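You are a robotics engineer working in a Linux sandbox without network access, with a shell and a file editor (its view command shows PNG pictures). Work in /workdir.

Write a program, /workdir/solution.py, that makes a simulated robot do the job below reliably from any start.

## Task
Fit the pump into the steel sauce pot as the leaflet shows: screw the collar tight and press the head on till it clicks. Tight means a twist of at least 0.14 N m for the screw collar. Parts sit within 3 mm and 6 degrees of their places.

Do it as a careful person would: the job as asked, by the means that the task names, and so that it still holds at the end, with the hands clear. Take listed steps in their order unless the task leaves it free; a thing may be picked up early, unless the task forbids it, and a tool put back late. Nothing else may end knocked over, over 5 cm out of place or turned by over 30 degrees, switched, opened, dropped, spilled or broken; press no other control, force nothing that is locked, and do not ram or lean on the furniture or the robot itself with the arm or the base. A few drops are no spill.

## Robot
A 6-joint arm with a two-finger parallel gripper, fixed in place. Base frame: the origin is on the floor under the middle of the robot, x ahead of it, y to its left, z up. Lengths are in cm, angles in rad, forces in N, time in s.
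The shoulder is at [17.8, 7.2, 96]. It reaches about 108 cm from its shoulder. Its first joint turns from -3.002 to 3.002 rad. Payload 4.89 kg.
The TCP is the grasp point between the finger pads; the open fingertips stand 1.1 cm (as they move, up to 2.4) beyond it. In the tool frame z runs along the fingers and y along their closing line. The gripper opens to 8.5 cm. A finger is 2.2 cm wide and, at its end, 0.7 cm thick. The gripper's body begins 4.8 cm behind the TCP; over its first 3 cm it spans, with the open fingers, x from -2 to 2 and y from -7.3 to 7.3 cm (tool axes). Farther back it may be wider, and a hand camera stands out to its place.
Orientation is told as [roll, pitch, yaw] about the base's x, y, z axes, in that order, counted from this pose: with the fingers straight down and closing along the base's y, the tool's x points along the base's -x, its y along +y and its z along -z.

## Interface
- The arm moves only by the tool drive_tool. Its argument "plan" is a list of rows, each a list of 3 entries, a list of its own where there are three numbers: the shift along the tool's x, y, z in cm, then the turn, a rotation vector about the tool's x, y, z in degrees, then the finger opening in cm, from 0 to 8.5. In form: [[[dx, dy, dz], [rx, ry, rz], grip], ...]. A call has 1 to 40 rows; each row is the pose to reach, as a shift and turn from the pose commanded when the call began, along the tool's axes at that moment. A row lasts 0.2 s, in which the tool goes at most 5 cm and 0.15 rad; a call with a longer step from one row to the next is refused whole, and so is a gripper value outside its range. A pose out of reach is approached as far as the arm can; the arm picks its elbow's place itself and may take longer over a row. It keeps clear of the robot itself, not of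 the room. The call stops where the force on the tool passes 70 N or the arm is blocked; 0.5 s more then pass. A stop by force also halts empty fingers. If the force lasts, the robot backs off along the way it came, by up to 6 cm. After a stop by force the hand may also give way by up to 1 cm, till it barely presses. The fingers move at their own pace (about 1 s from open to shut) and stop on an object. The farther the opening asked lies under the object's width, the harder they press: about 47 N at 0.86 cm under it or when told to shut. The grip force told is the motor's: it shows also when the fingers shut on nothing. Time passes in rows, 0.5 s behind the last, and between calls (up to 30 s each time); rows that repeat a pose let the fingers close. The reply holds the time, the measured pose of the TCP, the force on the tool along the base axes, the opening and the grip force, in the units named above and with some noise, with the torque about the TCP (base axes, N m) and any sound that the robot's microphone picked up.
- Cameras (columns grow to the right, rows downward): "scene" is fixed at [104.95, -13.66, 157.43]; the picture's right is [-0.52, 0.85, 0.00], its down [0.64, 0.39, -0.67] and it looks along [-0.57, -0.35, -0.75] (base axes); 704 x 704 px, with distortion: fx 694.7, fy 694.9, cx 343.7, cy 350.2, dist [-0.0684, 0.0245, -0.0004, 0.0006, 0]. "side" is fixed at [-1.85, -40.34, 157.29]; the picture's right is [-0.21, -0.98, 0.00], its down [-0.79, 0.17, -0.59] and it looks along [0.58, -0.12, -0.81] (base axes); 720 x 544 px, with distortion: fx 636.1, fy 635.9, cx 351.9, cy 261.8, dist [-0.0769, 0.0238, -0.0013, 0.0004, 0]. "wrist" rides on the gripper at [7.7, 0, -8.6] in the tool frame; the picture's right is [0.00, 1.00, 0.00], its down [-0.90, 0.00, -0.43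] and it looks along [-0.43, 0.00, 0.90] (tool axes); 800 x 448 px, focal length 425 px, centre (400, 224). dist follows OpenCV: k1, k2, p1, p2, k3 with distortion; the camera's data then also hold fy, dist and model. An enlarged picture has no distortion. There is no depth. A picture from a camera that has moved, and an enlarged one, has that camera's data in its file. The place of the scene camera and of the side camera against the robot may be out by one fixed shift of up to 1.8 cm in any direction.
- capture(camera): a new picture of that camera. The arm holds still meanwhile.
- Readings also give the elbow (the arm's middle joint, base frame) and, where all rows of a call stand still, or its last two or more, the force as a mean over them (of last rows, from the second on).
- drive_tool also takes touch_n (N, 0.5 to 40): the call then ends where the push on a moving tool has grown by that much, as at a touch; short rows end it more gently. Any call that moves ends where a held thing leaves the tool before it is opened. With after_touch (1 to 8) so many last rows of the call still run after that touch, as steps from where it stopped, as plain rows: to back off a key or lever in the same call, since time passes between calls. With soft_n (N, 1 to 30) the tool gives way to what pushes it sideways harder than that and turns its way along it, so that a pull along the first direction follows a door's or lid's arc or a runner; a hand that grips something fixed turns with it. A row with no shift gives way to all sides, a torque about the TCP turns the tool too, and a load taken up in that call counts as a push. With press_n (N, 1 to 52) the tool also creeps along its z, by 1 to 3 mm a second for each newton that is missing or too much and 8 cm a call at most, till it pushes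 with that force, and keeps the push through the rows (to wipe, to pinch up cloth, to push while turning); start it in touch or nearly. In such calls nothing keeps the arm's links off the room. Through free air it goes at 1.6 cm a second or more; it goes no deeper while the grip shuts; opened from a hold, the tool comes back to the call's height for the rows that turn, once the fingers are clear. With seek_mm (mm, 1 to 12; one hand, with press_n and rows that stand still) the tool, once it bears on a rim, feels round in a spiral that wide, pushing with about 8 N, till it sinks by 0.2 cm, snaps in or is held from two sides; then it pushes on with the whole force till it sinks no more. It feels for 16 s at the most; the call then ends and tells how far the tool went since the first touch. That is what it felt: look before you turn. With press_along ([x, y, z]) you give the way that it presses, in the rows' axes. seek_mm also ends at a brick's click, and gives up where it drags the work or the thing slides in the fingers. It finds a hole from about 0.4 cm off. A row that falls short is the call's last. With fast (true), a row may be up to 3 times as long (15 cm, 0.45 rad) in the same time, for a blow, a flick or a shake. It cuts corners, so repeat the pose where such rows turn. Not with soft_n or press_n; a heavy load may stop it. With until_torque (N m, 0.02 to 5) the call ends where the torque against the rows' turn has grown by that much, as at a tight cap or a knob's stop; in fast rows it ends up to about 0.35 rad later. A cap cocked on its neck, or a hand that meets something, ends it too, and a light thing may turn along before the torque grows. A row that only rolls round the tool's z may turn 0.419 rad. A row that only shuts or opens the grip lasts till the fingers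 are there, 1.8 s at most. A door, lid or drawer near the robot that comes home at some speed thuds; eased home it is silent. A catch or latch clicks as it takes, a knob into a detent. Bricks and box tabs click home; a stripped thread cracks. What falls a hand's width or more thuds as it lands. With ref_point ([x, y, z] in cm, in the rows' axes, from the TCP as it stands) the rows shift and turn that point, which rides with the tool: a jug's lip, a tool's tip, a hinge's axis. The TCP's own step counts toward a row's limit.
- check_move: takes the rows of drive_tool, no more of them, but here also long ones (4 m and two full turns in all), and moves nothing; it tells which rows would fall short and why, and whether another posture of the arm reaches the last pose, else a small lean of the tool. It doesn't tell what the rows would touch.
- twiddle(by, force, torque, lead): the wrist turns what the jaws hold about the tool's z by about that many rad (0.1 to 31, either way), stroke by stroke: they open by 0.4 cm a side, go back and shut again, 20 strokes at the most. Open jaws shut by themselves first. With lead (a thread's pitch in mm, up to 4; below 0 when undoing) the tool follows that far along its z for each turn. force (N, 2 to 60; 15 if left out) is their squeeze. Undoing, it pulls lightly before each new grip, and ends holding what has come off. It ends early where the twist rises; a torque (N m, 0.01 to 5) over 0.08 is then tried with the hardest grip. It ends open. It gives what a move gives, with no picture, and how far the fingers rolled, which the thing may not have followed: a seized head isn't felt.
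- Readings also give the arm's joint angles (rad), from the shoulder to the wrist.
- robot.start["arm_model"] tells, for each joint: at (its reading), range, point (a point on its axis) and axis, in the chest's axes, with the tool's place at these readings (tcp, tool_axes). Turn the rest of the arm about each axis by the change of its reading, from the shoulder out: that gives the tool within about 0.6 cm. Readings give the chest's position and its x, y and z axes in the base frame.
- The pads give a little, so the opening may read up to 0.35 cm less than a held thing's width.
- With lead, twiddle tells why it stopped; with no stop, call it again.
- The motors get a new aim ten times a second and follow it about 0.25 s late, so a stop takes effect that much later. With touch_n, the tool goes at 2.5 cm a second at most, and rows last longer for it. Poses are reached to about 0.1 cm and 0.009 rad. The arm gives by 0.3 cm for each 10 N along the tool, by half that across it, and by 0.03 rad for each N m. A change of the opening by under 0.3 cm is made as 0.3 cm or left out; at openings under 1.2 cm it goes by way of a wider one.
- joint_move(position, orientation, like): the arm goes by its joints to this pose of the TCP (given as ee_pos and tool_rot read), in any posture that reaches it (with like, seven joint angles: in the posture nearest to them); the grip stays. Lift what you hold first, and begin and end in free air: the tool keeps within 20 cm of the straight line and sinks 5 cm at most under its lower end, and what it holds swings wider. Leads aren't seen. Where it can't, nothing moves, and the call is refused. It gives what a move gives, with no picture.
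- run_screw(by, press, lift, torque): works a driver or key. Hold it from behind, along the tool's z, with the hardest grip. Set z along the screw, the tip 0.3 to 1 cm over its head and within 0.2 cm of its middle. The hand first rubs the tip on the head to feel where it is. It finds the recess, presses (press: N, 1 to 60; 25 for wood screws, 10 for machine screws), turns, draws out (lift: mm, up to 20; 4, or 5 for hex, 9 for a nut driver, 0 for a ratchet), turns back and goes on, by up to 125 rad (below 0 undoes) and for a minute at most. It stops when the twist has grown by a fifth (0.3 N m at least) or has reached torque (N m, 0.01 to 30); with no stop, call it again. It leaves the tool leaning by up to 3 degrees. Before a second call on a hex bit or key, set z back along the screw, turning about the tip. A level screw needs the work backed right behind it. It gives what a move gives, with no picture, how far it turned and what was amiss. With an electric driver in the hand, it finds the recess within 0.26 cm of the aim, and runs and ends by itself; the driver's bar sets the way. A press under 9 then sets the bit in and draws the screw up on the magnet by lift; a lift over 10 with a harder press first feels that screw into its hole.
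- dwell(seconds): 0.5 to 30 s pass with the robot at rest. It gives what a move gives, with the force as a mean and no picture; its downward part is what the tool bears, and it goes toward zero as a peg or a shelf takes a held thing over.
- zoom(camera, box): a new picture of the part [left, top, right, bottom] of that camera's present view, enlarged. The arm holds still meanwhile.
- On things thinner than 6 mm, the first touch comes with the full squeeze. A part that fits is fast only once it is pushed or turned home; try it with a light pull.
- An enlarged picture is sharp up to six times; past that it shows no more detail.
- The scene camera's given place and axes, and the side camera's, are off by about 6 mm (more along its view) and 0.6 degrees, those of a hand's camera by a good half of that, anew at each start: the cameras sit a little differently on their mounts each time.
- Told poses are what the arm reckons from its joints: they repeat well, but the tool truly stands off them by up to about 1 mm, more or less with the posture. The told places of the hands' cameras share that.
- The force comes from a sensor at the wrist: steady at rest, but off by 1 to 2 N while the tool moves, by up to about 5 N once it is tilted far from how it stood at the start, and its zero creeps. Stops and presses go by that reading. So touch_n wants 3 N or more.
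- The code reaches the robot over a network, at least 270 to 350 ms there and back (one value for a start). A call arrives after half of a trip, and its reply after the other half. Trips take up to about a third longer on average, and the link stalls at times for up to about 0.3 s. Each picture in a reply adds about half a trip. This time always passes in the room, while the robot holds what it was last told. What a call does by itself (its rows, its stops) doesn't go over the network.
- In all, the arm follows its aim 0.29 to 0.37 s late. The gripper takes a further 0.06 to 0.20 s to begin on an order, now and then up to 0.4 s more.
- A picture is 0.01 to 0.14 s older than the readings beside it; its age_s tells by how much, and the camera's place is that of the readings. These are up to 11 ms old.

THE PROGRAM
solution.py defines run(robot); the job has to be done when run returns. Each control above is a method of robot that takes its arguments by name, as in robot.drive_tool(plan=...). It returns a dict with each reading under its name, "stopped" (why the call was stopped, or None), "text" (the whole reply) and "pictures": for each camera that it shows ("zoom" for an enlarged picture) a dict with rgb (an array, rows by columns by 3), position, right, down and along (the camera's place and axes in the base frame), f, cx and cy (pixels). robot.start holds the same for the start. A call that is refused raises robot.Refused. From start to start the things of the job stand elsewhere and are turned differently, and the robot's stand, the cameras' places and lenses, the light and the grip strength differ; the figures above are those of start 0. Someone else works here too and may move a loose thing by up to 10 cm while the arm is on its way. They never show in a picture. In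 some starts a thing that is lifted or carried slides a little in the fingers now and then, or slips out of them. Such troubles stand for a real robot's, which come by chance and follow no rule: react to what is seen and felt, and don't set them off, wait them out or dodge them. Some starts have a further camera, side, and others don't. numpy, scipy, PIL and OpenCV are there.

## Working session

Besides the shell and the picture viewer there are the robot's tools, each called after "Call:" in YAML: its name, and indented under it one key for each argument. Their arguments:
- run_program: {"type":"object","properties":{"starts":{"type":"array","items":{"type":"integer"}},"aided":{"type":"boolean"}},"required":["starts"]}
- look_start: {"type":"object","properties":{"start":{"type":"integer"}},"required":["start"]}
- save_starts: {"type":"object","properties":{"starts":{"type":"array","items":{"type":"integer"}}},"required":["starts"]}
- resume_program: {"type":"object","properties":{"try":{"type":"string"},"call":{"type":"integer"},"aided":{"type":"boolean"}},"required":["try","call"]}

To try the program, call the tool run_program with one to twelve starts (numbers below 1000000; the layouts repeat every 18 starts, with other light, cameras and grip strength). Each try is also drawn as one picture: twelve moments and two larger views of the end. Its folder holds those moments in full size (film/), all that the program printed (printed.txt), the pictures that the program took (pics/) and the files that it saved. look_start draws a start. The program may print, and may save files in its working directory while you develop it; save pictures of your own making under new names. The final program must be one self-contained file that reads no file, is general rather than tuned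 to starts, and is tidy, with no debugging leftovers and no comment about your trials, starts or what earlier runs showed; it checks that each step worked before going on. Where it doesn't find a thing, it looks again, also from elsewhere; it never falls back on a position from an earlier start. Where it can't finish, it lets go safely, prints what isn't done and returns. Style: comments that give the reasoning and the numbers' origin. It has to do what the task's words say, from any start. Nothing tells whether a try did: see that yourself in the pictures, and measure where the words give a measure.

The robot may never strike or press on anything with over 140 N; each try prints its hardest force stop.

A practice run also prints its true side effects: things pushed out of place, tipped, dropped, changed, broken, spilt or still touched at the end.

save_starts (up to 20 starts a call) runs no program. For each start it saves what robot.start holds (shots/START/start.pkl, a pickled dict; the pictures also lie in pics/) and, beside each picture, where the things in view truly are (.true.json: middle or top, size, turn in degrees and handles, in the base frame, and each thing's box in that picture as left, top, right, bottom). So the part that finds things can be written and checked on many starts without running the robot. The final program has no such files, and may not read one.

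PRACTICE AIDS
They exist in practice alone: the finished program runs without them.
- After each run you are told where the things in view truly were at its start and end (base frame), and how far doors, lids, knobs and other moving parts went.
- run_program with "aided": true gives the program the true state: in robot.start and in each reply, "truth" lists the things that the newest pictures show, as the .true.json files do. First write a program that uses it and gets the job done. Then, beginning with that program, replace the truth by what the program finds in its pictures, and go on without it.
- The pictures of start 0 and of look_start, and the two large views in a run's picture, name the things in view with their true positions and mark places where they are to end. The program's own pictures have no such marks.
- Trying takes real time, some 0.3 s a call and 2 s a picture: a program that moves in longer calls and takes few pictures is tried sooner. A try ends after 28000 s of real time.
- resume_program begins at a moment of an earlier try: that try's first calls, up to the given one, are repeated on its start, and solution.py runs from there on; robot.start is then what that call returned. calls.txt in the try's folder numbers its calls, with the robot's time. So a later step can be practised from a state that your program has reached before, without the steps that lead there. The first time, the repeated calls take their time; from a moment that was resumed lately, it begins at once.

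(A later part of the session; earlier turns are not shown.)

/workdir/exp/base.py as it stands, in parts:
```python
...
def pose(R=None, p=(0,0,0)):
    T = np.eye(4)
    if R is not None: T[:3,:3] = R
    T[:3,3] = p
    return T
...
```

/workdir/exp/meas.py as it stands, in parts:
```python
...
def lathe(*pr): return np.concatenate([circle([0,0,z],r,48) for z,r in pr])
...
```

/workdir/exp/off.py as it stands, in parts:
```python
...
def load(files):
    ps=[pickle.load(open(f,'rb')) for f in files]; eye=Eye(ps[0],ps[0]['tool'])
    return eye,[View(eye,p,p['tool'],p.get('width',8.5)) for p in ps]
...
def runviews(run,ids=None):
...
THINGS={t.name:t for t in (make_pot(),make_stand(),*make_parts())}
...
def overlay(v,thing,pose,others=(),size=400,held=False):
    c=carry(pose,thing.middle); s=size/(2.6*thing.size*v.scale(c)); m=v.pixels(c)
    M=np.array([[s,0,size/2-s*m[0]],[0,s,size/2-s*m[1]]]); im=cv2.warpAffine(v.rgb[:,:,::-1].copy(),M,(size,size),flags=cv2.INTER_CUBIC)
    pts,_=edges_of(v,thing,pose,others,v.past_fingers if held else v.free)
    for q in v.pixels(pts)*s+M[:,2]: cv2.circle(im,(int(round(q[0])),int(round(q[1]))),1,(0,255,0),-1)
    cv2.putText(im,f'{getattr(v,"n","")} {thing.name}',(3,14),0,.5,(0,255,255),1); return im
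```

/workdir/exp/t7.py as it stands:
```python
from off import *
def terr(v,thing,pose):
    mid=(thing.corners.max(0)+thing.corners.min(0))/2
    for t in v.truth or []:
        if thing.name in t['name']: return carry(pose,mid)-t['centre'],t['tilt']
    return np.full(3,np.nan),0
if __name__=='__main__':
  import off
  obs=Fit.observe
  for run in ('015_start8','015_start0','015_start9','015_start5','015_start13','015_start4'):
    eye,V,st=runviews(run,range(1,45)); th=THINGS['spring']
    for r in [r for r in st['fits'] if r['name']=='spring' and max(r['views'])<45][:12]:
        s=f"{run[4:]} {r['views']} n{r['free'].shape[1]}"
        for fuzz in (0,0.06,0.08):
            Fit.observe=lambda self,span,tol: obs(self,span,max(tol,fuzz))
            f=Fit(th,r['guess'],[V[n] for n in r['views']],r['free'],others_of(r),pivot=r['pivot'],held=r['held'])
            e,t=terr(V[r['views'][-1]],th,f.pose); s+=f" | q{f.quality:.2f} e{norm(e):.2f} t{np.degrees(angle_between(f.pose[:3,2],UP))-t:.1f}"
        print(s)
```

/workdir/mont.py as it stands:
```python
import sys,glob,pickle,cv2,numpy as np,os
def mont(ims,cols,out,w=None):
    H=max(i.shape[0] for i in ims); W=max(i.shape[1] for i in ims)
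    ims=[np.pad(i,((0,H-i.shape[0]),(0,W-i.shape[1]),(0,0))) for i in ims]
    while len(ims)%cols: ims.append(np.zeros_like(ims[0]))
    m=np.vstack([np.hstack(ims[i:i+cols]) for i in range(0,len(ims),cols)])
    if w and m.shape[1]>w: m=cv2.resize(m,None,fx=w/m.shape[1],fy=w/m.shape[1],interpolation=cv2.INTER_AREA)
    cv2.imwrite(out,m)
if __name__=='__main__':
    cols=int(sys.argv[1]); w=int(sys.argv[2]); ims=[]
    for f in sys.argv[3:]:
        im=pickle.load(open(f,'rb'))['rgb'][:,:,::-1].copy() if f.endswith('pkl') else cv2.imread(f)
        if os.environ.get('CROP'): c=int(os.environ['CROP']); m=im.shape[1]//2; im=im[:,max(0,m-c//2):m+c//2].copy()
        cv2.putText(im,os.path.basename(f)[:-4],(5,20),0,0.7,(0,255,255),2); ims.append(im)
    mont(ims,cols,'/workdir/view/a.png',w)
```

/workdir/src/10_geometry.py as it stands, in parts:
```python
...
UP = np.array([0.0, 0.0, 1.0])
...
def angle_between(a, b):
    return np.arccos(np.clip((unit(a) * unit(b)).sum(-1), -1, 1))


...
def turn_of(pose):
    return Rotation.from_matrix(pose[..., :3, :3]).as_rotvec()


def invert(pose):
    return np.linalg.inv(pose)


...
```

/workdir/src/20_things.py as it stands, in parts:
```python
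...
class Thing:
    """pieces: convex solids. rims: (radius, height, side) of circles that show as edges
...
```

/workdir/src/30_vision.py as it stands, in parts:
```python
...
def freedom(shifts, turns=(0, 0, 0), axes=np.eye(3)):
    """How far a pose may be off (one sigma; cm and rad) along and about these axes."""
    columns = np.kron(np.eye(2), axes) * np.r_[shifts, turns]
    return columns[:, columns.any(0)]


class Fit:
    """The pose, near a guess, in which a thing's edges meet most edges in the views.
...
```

View /workdir/view/a.png

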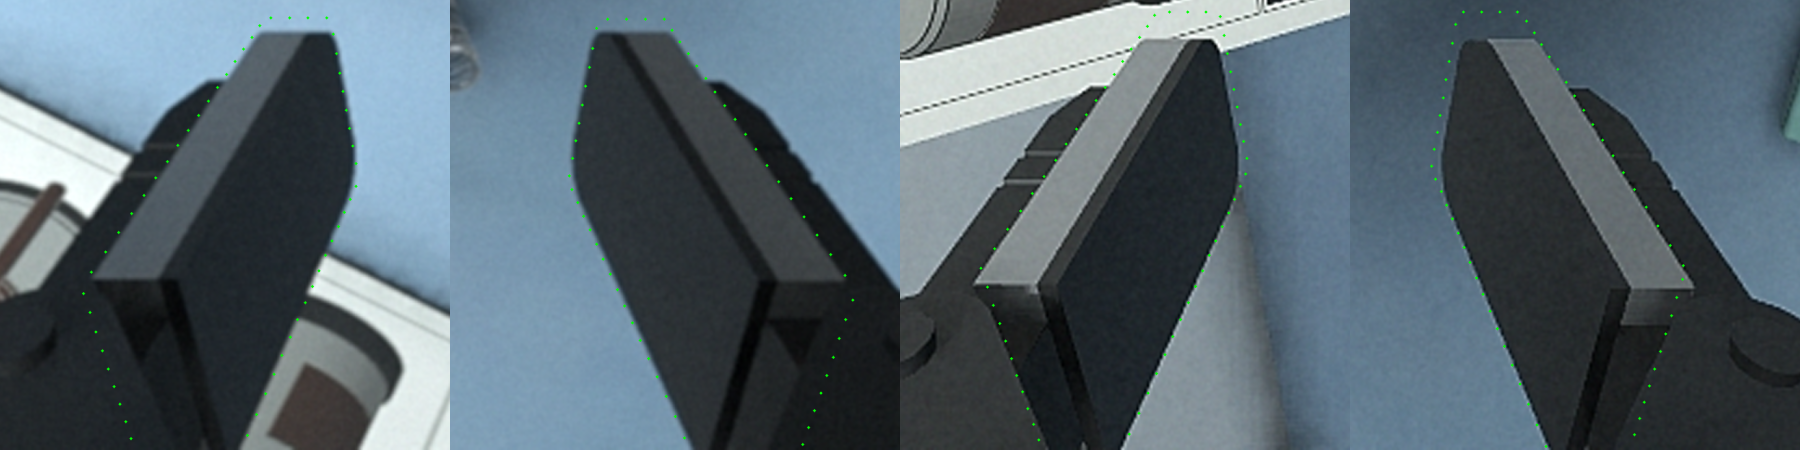

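```bash
cd /workdir/exp && cat > t10.py <<'E'
from off import *
from t7 import terr
import collections
R=collections.defaultdict(list)
for run in sorted(os.listdir('/workdir/runs')):
    if run[:3] not in('015','018'): continue
    st=pickle.load(open(f'/workdir/runs/{run}/state.pkl','rb')); recs={}
    for r in st['fits']:
        if r['held']: recs.setdefault(r['name'],r)
    eye,V,st=runviews(run,[r['views'][0]-k for r in recs.values() for k in (0,1)])
    for name,r in recs.items():
        row=[]
        for k in (0,1):
            v=V[r['views'][0]-k]; th=THINGS[name]; ax=v.tool[:3,:3]
            f=Fit(th,r['guess'],[v],freedom((.15,.05,.15),(0,0,0),ax),held=True,reach=.5)
            row+=[*(ax.T@(f.pose-r['guess'])[:3,3]),f.quality]
        e,t=terr(v,th,r['guess']); row+=[*(ax.T@-e),t-np.degrees(angle_between(r['guess'][:3,2],UP))]
        R[name].append(row)
for n,r in R.items():
    r=np.array(r); print(n,len(r),'\n med',np.nanmedian(r,0),'\n mad',1.5*np.nanmedian(abs(r-np.nanmedian(r,0)),0))
E
python t10.py
```

```text
barrel 17 
 med [-0.04  0.02  0.05  0.9  -0.04  0.03  0.05  0.9  -0.01  0.01  0.05 -0.16] 
 mad [0.02 0.04 0.04 0.07 0.03 0.03 0.04 0.05 0.07 0.06 0.11 0.47]
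spring 16 
 med [-0.22  0.    0.3   0.93 -0.26  0.    0.31  0.94 -0.01  0.02 -0.02  0.47] 
 mad [0.04 0.02 0.11 0.07 0.05 0.03 0.06 0.06 0.07 0.05 0.07 0.75]
plunger 16 
 med [-0.07 -0.    0.15  0.98 -0.1  -0.    0.18  0.95  0.03 -0.    0.01 -0.14] 
 mad [0.04 0.03 0.06 0.01 0.08 0.04 0.07 0.02 0.07 0.03 0.09 0.32]
collar 16 
 med [ 0.01 -0.02 -0.08  0.93 -0.   -0.02 -0.07  0.92  0.08 -0.01 -0.09  0.32] 
 mad [0.07 0.04 0.15 0.02 0.08 0.04 0.12 0.03 0.1  0.04 0.13 0.78]
head 13 
 med [ 0.03  0.01 -0.06  0.88  0.03  0.01 -0.06  0.88  0.07  0.04 -0.01 -0.16] 
 mad [0.04 0.02 0.03 0.04 0.05 0.01 0.04 0.04 0.05 0.04 0.09 0.14]
```

```bash
cd /workdir/exp && cat > t11.py <<'E'
from off import *
import collections
D=collections.defaultdict(list)
for run in sorted(os.listdir('/workdir/runs')):
    if run[:3] not in('015','018'): continue
    st=pickle.load(open(f'/workdir/runs/{run}/state.pkl','rb')); recs={}
    for r in st['fits']:
        if r['held']: recs.setdefault(r['name'],r)
    eye,V,st=runviews(run,[r['views'][0] for r in recs.values()])
    for name,r in recs.items(): D[name].append((run,r,V[r['views'][0]]))
def test(label,th,name):
    rows=[]
    for run,r,v in D[name]:
        ax=v.tool[:3,:3]
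        f0=Fit(th,r['guess'],[v],freedom((.03,.02,.03),(.004,.004,0),ax),held=True,pivot=r['pivot'])
        f=Fit(th,r['guess'],[v],freedom((.35,.02,.35),(0.01,.14,0),ax),held=True,pivot=r['pivot'])
        rows.append([*(ax.T@(f.pose-r['guess'])[:3,3]),np.degrees(ax.T@turn_of(f.pose@invert(r['guess'])))[1],f0.quality,f.quality-f0.quality])
    r=np.array(rows); print(label,np.median(r,0),1.5*np.median(abs(r-np.median(r,0)),0))
if __name__=='__main__':
  for rr,a,b in ((.78,0,3.6),(.76,0.05,3.55),(.74,0.05,3.55),(.74,0.1,3.5),(.76,0.1,3.5)):
    test(f'spring {rr} {a} {b}',Thing('spring',lathe('wire',(a,rr),(b,rr)),(0,0,1.8),[],fuzz=.08),'spring')
  for rp,rs,L in ((.9,.5,6.58),(.89,.49,6.58),(.9,.5,6.52),(.89,.495,6.54)):
    test(f'plunger {rp} {rs} {L}',Thing('plunger',lathe("red", (0, 0.75), (0.15, rp), (1.8, rp)) + lathe("white", (1.8, rs), (L, rs)),(0,0,2.6),[]),'plunger')
  out=[overlay(v,THINGS[n],r['guess'],(),500,True) for n in('plunger','collar','barrel') for run,r,v in D[n][6:8]]
  mont(out,3,'/workdir/view/a.png',1500)
E
python t11.py
```

```text
spring 0.78 0 3.6 [-0.17  0.    0.   -3.37  0.86  0.06] [0.11 0.02 0.07 1.61 0.1  0.05]
spring 0.76 0.05 3.55 [-0.04  0.   -0.07 -0.92  0.9   0.01] [0.04 0.02 0.06 1.6  0.06 0.01]
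spring 0.74 0.05 3.55 [ 0.03  0.   -0.15 -0.59  0.9   0.02] [0.04 0.02 0.07 2.07 0.08 0.02]
spring 0.74 0.1 3.5 [ 0.08 -0.   -0.16  0.94  0.9   0.03] [0.09 0.02 0.09 2.24 0.09 0.03]
spring 0.76 0.1 3.5 [ 0.03  0.   -0.12  0.07  0.93  0.02] [0.07 0.02 0.07 1.69 0.05 0.02]
plunger 0.9 0.5 6.58 [-0.08 -0.    0.15 -0.35  0.94  0.04] [0.03 0.04 0.08 0.39 0.03 0.02]
plunger 0.89 0.49 6.58 [-0.04 -0.    0.05 -0.59  0.97  0.01] [0.03 0.03 0.06 0.55 0.01 0.01]
plunger 0.9 0.5 6.52 [-0.07 -0.    0.14  0.32  0.97  0.02] [0.02 0.04 0.09 0.48 0.02 0.01]
plunger 0.89 0.495 6.54 [-0.03 -0.    0.05 -0.25  0.97  0.01] [0.03 0.03 0.07 0.45 0.02 0.01]
```

View /workdir/view/a.png

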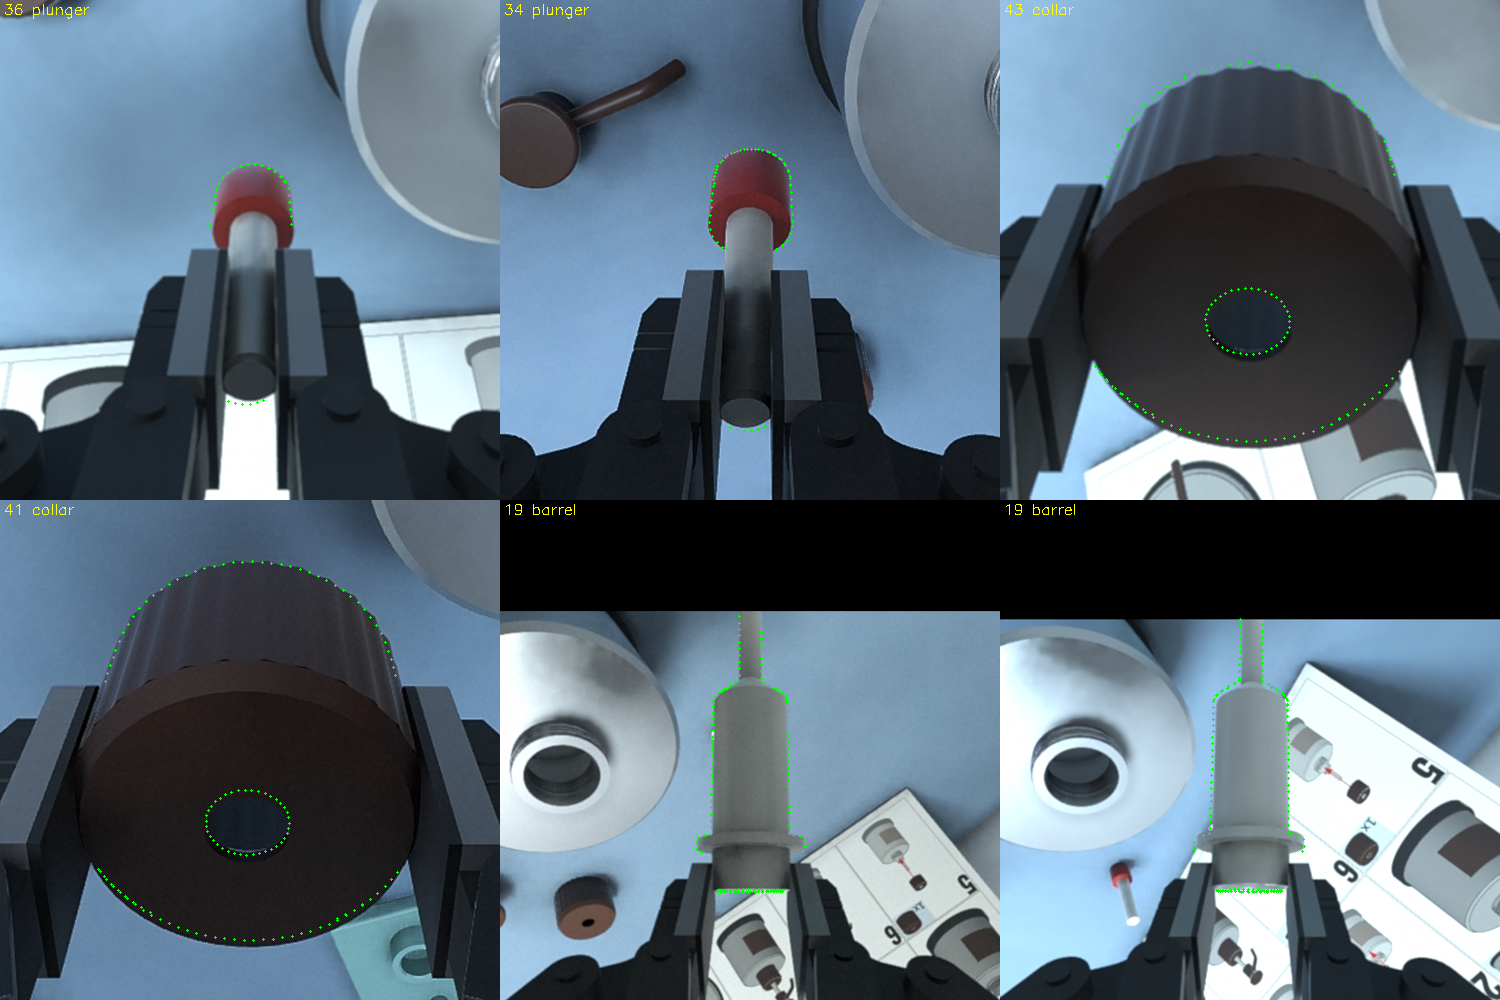

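```bash
cd /workdir && wc -l src/*.py && cat src/00_header.py src/10_geometry.py src/20_things.py
```

```text
     6 src/00_header.py
   142 src/10_geometry.py
   163 src/20_things.py
   434 src/30_vision.py
   190 src/40_arm.py
   212 src/50_room.py
   185 src/60_grasps.py
   255 src/70_scout.py
   408 src/80_job.py
  1995 total
"""Fits the pump into the sauce pot in the leaflet's order: barrel, spring, plunger, collar, head.

Everything is found and measured with the wrist camera, by laying each thing's known shape
onto the pictures. Each part is set in by touch and then looked at before the next is fetched.
Lengths are in cm, angles in rad, forces in N.
"""
import collections
import functools
import itertools

import cv2
import numpy as np
from scipy import ndimage
from scipy.spatial.transform import Rotation

UP = np.array([0.0, 0.0, 1.0])


# --------------------------------------------------------------------------------------
# Geometry. A pose is a 4 x 4 matrix; most helpers also take stacks of them.
# --------------------------------------------------------------------------------------

def norm(vectors):
    return np.linalg.norm(vectors, axis=-1)


def unit(vectors):
    vectors = np.asarray(vectors, float)
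    return vectors / np.maximum(norm(vectors), 1e-9)[..., None]


def angle_between(a, b):
    return np.arccos(np.clip((unit(a) * unit(b)).sum(-1), -1, 1))


def wrap(angle):
    return (angle + np.pi) % (2 * np.pi) - np.pi


def heading(azimuth, slope=np.pi / 2):
    """Unit vector at this azimuth, `slope` away from straight up."""
    azimuth, slope = np.broadcast_arrays(azimuth, slope)
    return np.stack([np.cos(azimuth) * np.sin(slope), np.sin(azimuth) * np.sin(slope),
                     np.cos(slope)], -1)


def circle_steps(count):
    return np.linspace(0, 2 * np.pi, count, endpoint=False)


def frame(rotation=np.eye(3), origin=(0, 0, 0)):
    stack = np.broadcast_shapes(np.shape(rotation)[:-2], np.shape(origin)[:-1])
    pose = np.zeros(stack + (4, 4))
    pose[..., :3, :3], pose[..., :3, 3], pose[..., 3, 3] = rotation, origin, 1
    return pose


def frame_of_axes(y, z, origin):
    y, z = np.broadcast_arrays(y, z)
    return frame(np.stack([np.cross(y, z), y, z], -1), origin)


def shift(vector):
    return frame(origin=vector)


def turn(vector):
    return frame(Rotation.from_rotvec(np.array(vector, float)).as_matrix())


def spin(angle):
    return turn(np.multiply.outer(angle, UP))


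def turn_of(pose):
    return Rotation.from_matrix(pose[..., :3, :3]).as_rotvec()


def invert(pose):
    return np.linalg.inv(pose)


def carry(pose, points):
    """The points (n x 3, or one) as seen from outside the pose."""
    points = np.asarray(points, float)
    if points.ndim == 1:
        return pose[..., :3, :3] @ points + pose[..., :3, 3]
    return points @ np.swapaxes(pose[..., :3, :3], -1, -2) + pose[..., None, :3, 3]


def nudge(step, pivot):
    """Rigid motion: a turn by step[3:6] about the pivot and a shift by step[:3]."""
    return shift(pivot + step[:3]) @ turn(step[3:6]) @ shift(-pivot)


def aligning(start, end):
    """The shortest turn that lays one direction onto another."""
    axis = np.cross(start, end)
    if norm(axis) < 1e-6:
        axis = np.cross(start, [0.6, 0.8, 0.0])
    return turn(unit(axis) * angle_between(start, end))


def ring(radius, height, count=48):
    return radius * heading(circle_steps(count)) + height * UP


class Cone:
    """A cone's frustum (or a cylinder) between two points."""

    def __init__(self, colour, start, start_radius, end, end_radius):
        self.colour, self.start = colour, np.array(start, float)
        self.axis, self.length = unit(end - self.start), norm(end - self.start)
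        self.radii = start_radius, end_radius
        self.corners = carry(shift(self.start) @ aligning(UP, self.axis),
                             np.r_[ring(start_radius, 0), ring(end_radius, self.length)])

    def distance(self, points):
        offset = points - self.start
        along = offset @ self.axis
        across = np.sqrt(np.maximum((offset * offset).sum(-1) - along ** 2, 0))
        across -= np.interp(along, (0, self.length), self.radii)
        along = np.abs(along - self.length / 2) - self.length / 2
        return (np.hypot(np.maximum(across, 0), np.maximum(along, 0))
                + np.minimum(np.maximum(across, along), 0))


class Box:
    def __init__(self, colour, x, y, z):
        self.colour, self.spans = colour, np.sort([x, y, z])
        self.corners = np.array(list(itertools.product(*self.spans)))

    def distance(self, points):
        out = np.abs(points - self.spans.mean(1)) - np.ptp(self.spans, axis=1) / 2
        return norm(np.maximum(out, 0)) + np.minimum(out.max(-1), 0)

    def skin(self, spacing):
        """Points on the faces, at most `spacing` apart."""
        lines = [np.linspace(a, b, int(np.ceil((b - a) / spacing)) + 1) for a, b in self.spans]
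        points = np.array(list(itertools.product(*lines)))
        return points[self.distance(points) > -1e-6]


def lathe(colour, *profile, at=(0, 0)):
    """Cones stacked along z, from a profile of (height, radius)."""
    return [Cone(colour, (*at, z0), r0, (*at, z1), r1)
            for (z0, r0), (z1, r1) in zip(profile, profile[1:]) if z1 > z0]


# --------------------------------------------------------------------------------------
# The things. Sizes (cm) are measured from their outlines in enlarged pictures. Each has
# its origin in the middle of its lower end and its z up, as in the finished pump.
# --------------------------------------------------------------------------------------

NECK_TOP, NECK_BORE = 12.6, 1.45
POT_RADIUS, POT_SHOULDER = 5.47, 11.2
BARREL_TOP = NECK_TOP + 1.6
STEM_TOP = NECK_TOP + 5.78
PLATE_TOP = 1.0
LABEL_HALF_ANGLE, LABEL_HEIGHTS = 44, np.linspace(4.4, 8.5, 14)     # degrees; cm over the table


class Thing:
    """pieces: convex solids. rims: (radius, height, side) of circles that show as edges
    from above (side 1) or below (-1). rests: the directions, in its own frame, that can
    point down when it lies still. middle: the centre of its outline. fuzz: by how much its
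    seen edges stray from that outline."""

    def __init__(self, name, pieces, middle, rests, rims=(), lathed=True, fuzz=0.035):
        self.name, self.pieces, self.rims, self.lathed = name, pieces, rims, lathed
        self.fuzz = fuzz
        self.middle = np.array(middle, float)
        self.corners = np.concatenate([piece.corners for piece in pieces])
        self.size = norm(self.corners - self.middle).max()
        self.colours = sorted({piece.colour for piece in pieces})
        self.rests = [self.resting(down) for down in rests]
        self.pose = None

    def resting(self, down):
        """Its pose on the plane z = 0, with its middle over the origin."""
        pose = aligning(unit(down), -UP) @ shift(-self.middle)
        return shift(-UP * carry(pose, self.corners)[:, 2].min()) @ pose

    def hulls(self, pose, colour=None):
        return [carry(pose, piece.corners) for piece in self.pieces
                if colour in (None, piece.colour)]

    def distance(self, points, pose):
        local = carry(invert(pose), points)
        return np.min([piece.distance(local) for piece in self.pieces], 0)

    def landmarks(self, pose):
        """A few points spread over it, to aim the camera at."""
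        return carry(pose, [self.middle] + [piece.corners.mean(0) for piece in self.pieces])

    @property
    def centre(self):
        return carry(self.pose, self.middle)


class Part(Thing):
    """A pump part. On its way down into the pot, its origin passes these heights over the
    table: entry, where its lower end reaches what is there; narrows, where the fit gets
    close; landing, where it comes to bear (None if it has to be let fall); seat, at the end.
    grips: (radius, bottom, top, reach) of each straight stretch that the pads may take;
    they must not go down the part farther than `reach`."""

    def __init__(self, name, pieces, middle, rests, grips, entry, narrows, landing, seat, **more):
        super().__init__(name, pieces, middle, rests, **more)
        self.entry, self.narrows, self.landing, self.seat = entry, narrows, landing, seat
        self.grips, self.fitted, self.leads = grips, False, []


def lying(tilt, azimuth=0.0):
    """The down direction of a part whose axis is tilted so far from upright (degrees)."""
    return heading(np.radians(azimuth), np.radians(180 - tilt))


def make_pot():
    pieces = lathe("steel", (0, 5.98), (1.7, 5.98), (1.7, POT_RADIUS), (10.9, POT_RADIUS),
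                   (POT_SHOULDER, 5.18), (POT_SHOULDER, 1.9), (NECK_TOP, 1.9))
    rims = [(POT_RADIUS, 10.9, 1), (5.18, POT_SHOULDER, 1), (NECK_BORE, NECK_TOP, 1)]
    return Thing("pot", pieces, (0, 0, 6.3), [-UP], rims)


def make_stand():
    """The green drying stand is no part of the pump, but parts lie on it and beside it."""
    posts = [(-4.75, 1.4, 2.2), (-0.2, 0.5, 2.3), (4.95, 0.9, 4.5)]
    pieces = [Box("green", (-7.5, 7.5), (-4, 4), (0, PLATE_TOP))]
    for x, radius, top in posts:
        pieces += lathe("green", (PLATE_TOP, radius), (top, radius), at=(x, 0))
    return Thing("stand", pieces, (0, 0, 0.5), [-UP], lathed=False)


def make_parts():
    """The five parts in the leaflet's order. The seats follow from the sizes: the flange
    lies on the neck, the spring on the barrel's floor, the plunger on the spring."""
    barrel = Part(
        "barrel",
        lathe("white", (0, 0.4), (4, 0.4), (4.8, 1.275), (9.6, 1.275), (9.6, 1.75),
              (9.9, 1.75), (9.9, 1.275), (11.2, 1.275)),
        (0, 0, 6.5), [lying(84.4), UP],
        [(1.275, 9.9, 11.2, 10.12), (1.275, 4.8, 9.6, 5.5), (0.4, 0, 4, 0.3)],
        entry=NECK_TOP, narrows=[NECK_TOP - 4.7], landing=NECK_TOP - 9.6, seat=NECK_TOP - 9.6,
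        rims=[(1.03, 11.2, 1)])
    spring = Part(
        "spring", lathe("wire", (0, 0.78), (3.6, 0.78)),
        (0, 0, 1.8), [-UP, lying(90)], [(0.78, 0, 3.6, 1.9), (0.78, 0, 3.6, 1.3)],
        entry=BARREL_TOP, narrows=[BARREL_TOP], landing=None, seat=NECK_TOP - 4.4, fuzz=0.08)
    plunger = Part(
        "plunger",
        lathe("red", (0, 0.75), (0.15, 0.9), (1.8, 0.9)) + lathe("white", (1.8, 0.5), (6.58, 0.5)),
        (0, 0, 2.6), [-UP, lying(94.8)], [(0.5, 1.8, 6.5, 4.0), (0.9, 0.15, 1.8, 0.3)],
        entry=BARREL_TOP, narrows=[BARREL_TOP], landing=NECK_TOP - 0.8, seat=NECK_TOP - 0.8)
    # The collar's hole meets the stem 3 cm after its skirt has; the thread is 0.6 cm deep.
    collar = Part(
        "collar", lathe("brown", (0, 2.45), (3.1, 2.45), (3.35, 2.24)),
        (0, 0, 1.7), [-UP, lying(90), UP], [(2.45, 0, 3.1, 1.2)],
        entry=STEM_TOP, narrows=[STEM_TOP - 3.0, NECK_TOP + 0.1], landing=NECK_TOP - 0.7,
        seat=NECK_TOP - 1.3, rims=[(0.57, 3.35, 1), (1.93, 0, -1)])
    spout = [Cone("brown", (1, 0, 1.95), 0.37, (5, 0, 1.84), 0.37),
             Cone("brown", (5, 0, 1.84), 0.37, (6.15, 0, 0.41), 0.37)]
    head = Part(
        "head",
        lathe("brown", (0, 1.24), (2.4, 1.24), (2.4, 1.88), (2.9, 1.88), (3.1, 1.67)) + spout,
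        (0.7, 0, 1.9), [-UP, lying(75, 81), lying(75, -81), UP],
        [(1.88, 2.35, 2.95, 1.7), (1.24, 0, 2.35, 0.6)],
        entry=STEM_TOP, narrows=[], landing=STEM_TOP - 0.13, seat=STEM_TOP - 0.93, lathed=False)
    return barrel, spring, plunger, collar, head


# --------------------------------------------------------------------------------------
# The hand's shape, in the tool frame: the data sheet's figures, completed from pictures.
# --------------------------------------------------------------------------------------

OPEN = 8.5
PAD_HALF_WIDTH, PAD_LENGTH, PAD_THICKNESS = 1.1, 3.75, 0.7


def fingertip(opening):
    """How far the tips stand beyond the TCP: they swing on 5.9 cm links (1.1 to 2.4 cm)."""
    return np.sqrt(5.9 ** 2 - (opening / 2 - 0.47) ** 2) - 3.45


def finger_boxes(opening):
    """Pad, the link behind it and the knuckle, for both fingers."""
    tip, inner = fingertip(opening), opening / 2
    root, outer = tip - PAD_LENGTH, inner + PAD_THICKNESS
    sizes = [(PAD_HALF_WIDTH, (inner, outer), (root, tip)),
             (0.75, (outer, outer + 0.65), (root, tip - 0.62)),
             (1.45, (inner, inner + 3.2), (root - 1.95, root))]
    return [Box(None, (-half, half), np.multiply(side, y), z)
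            for half, y, z in sizes for side in (1, -1)]


def palm_boxes(opening):
    """Linkage, housing, camera and the bracket opposite the camera."""
    span = max(6.2, opening / 2 + 3.1)
    return [Box(None, (-2, 2), (-span, span), (-9, -4.8)),
            Box(None, (-3.6, 3.6), (-4, 4), (-17, -9)),
            Box(None, (3.6, 9.8), (-2.5, 2.5), (-11.5, -8.2)),
            Box(None, (-5.4, -3), (-2.5, 2.5), (-12, -8.3))]


@functools.lru_cache(maxsize=None)
def hand_points(opening):
    """Points on the hand's skin: close together near the tips, where room is scarce."""
    fingers = finger_boxes(opening)
    return (np.concatenate([box.skin(0.75) for box in fingers[:4]]),
            np.concatenate([box.skin(2.2) for box in fingers[4:] + palm_boxes(opening)]))
```

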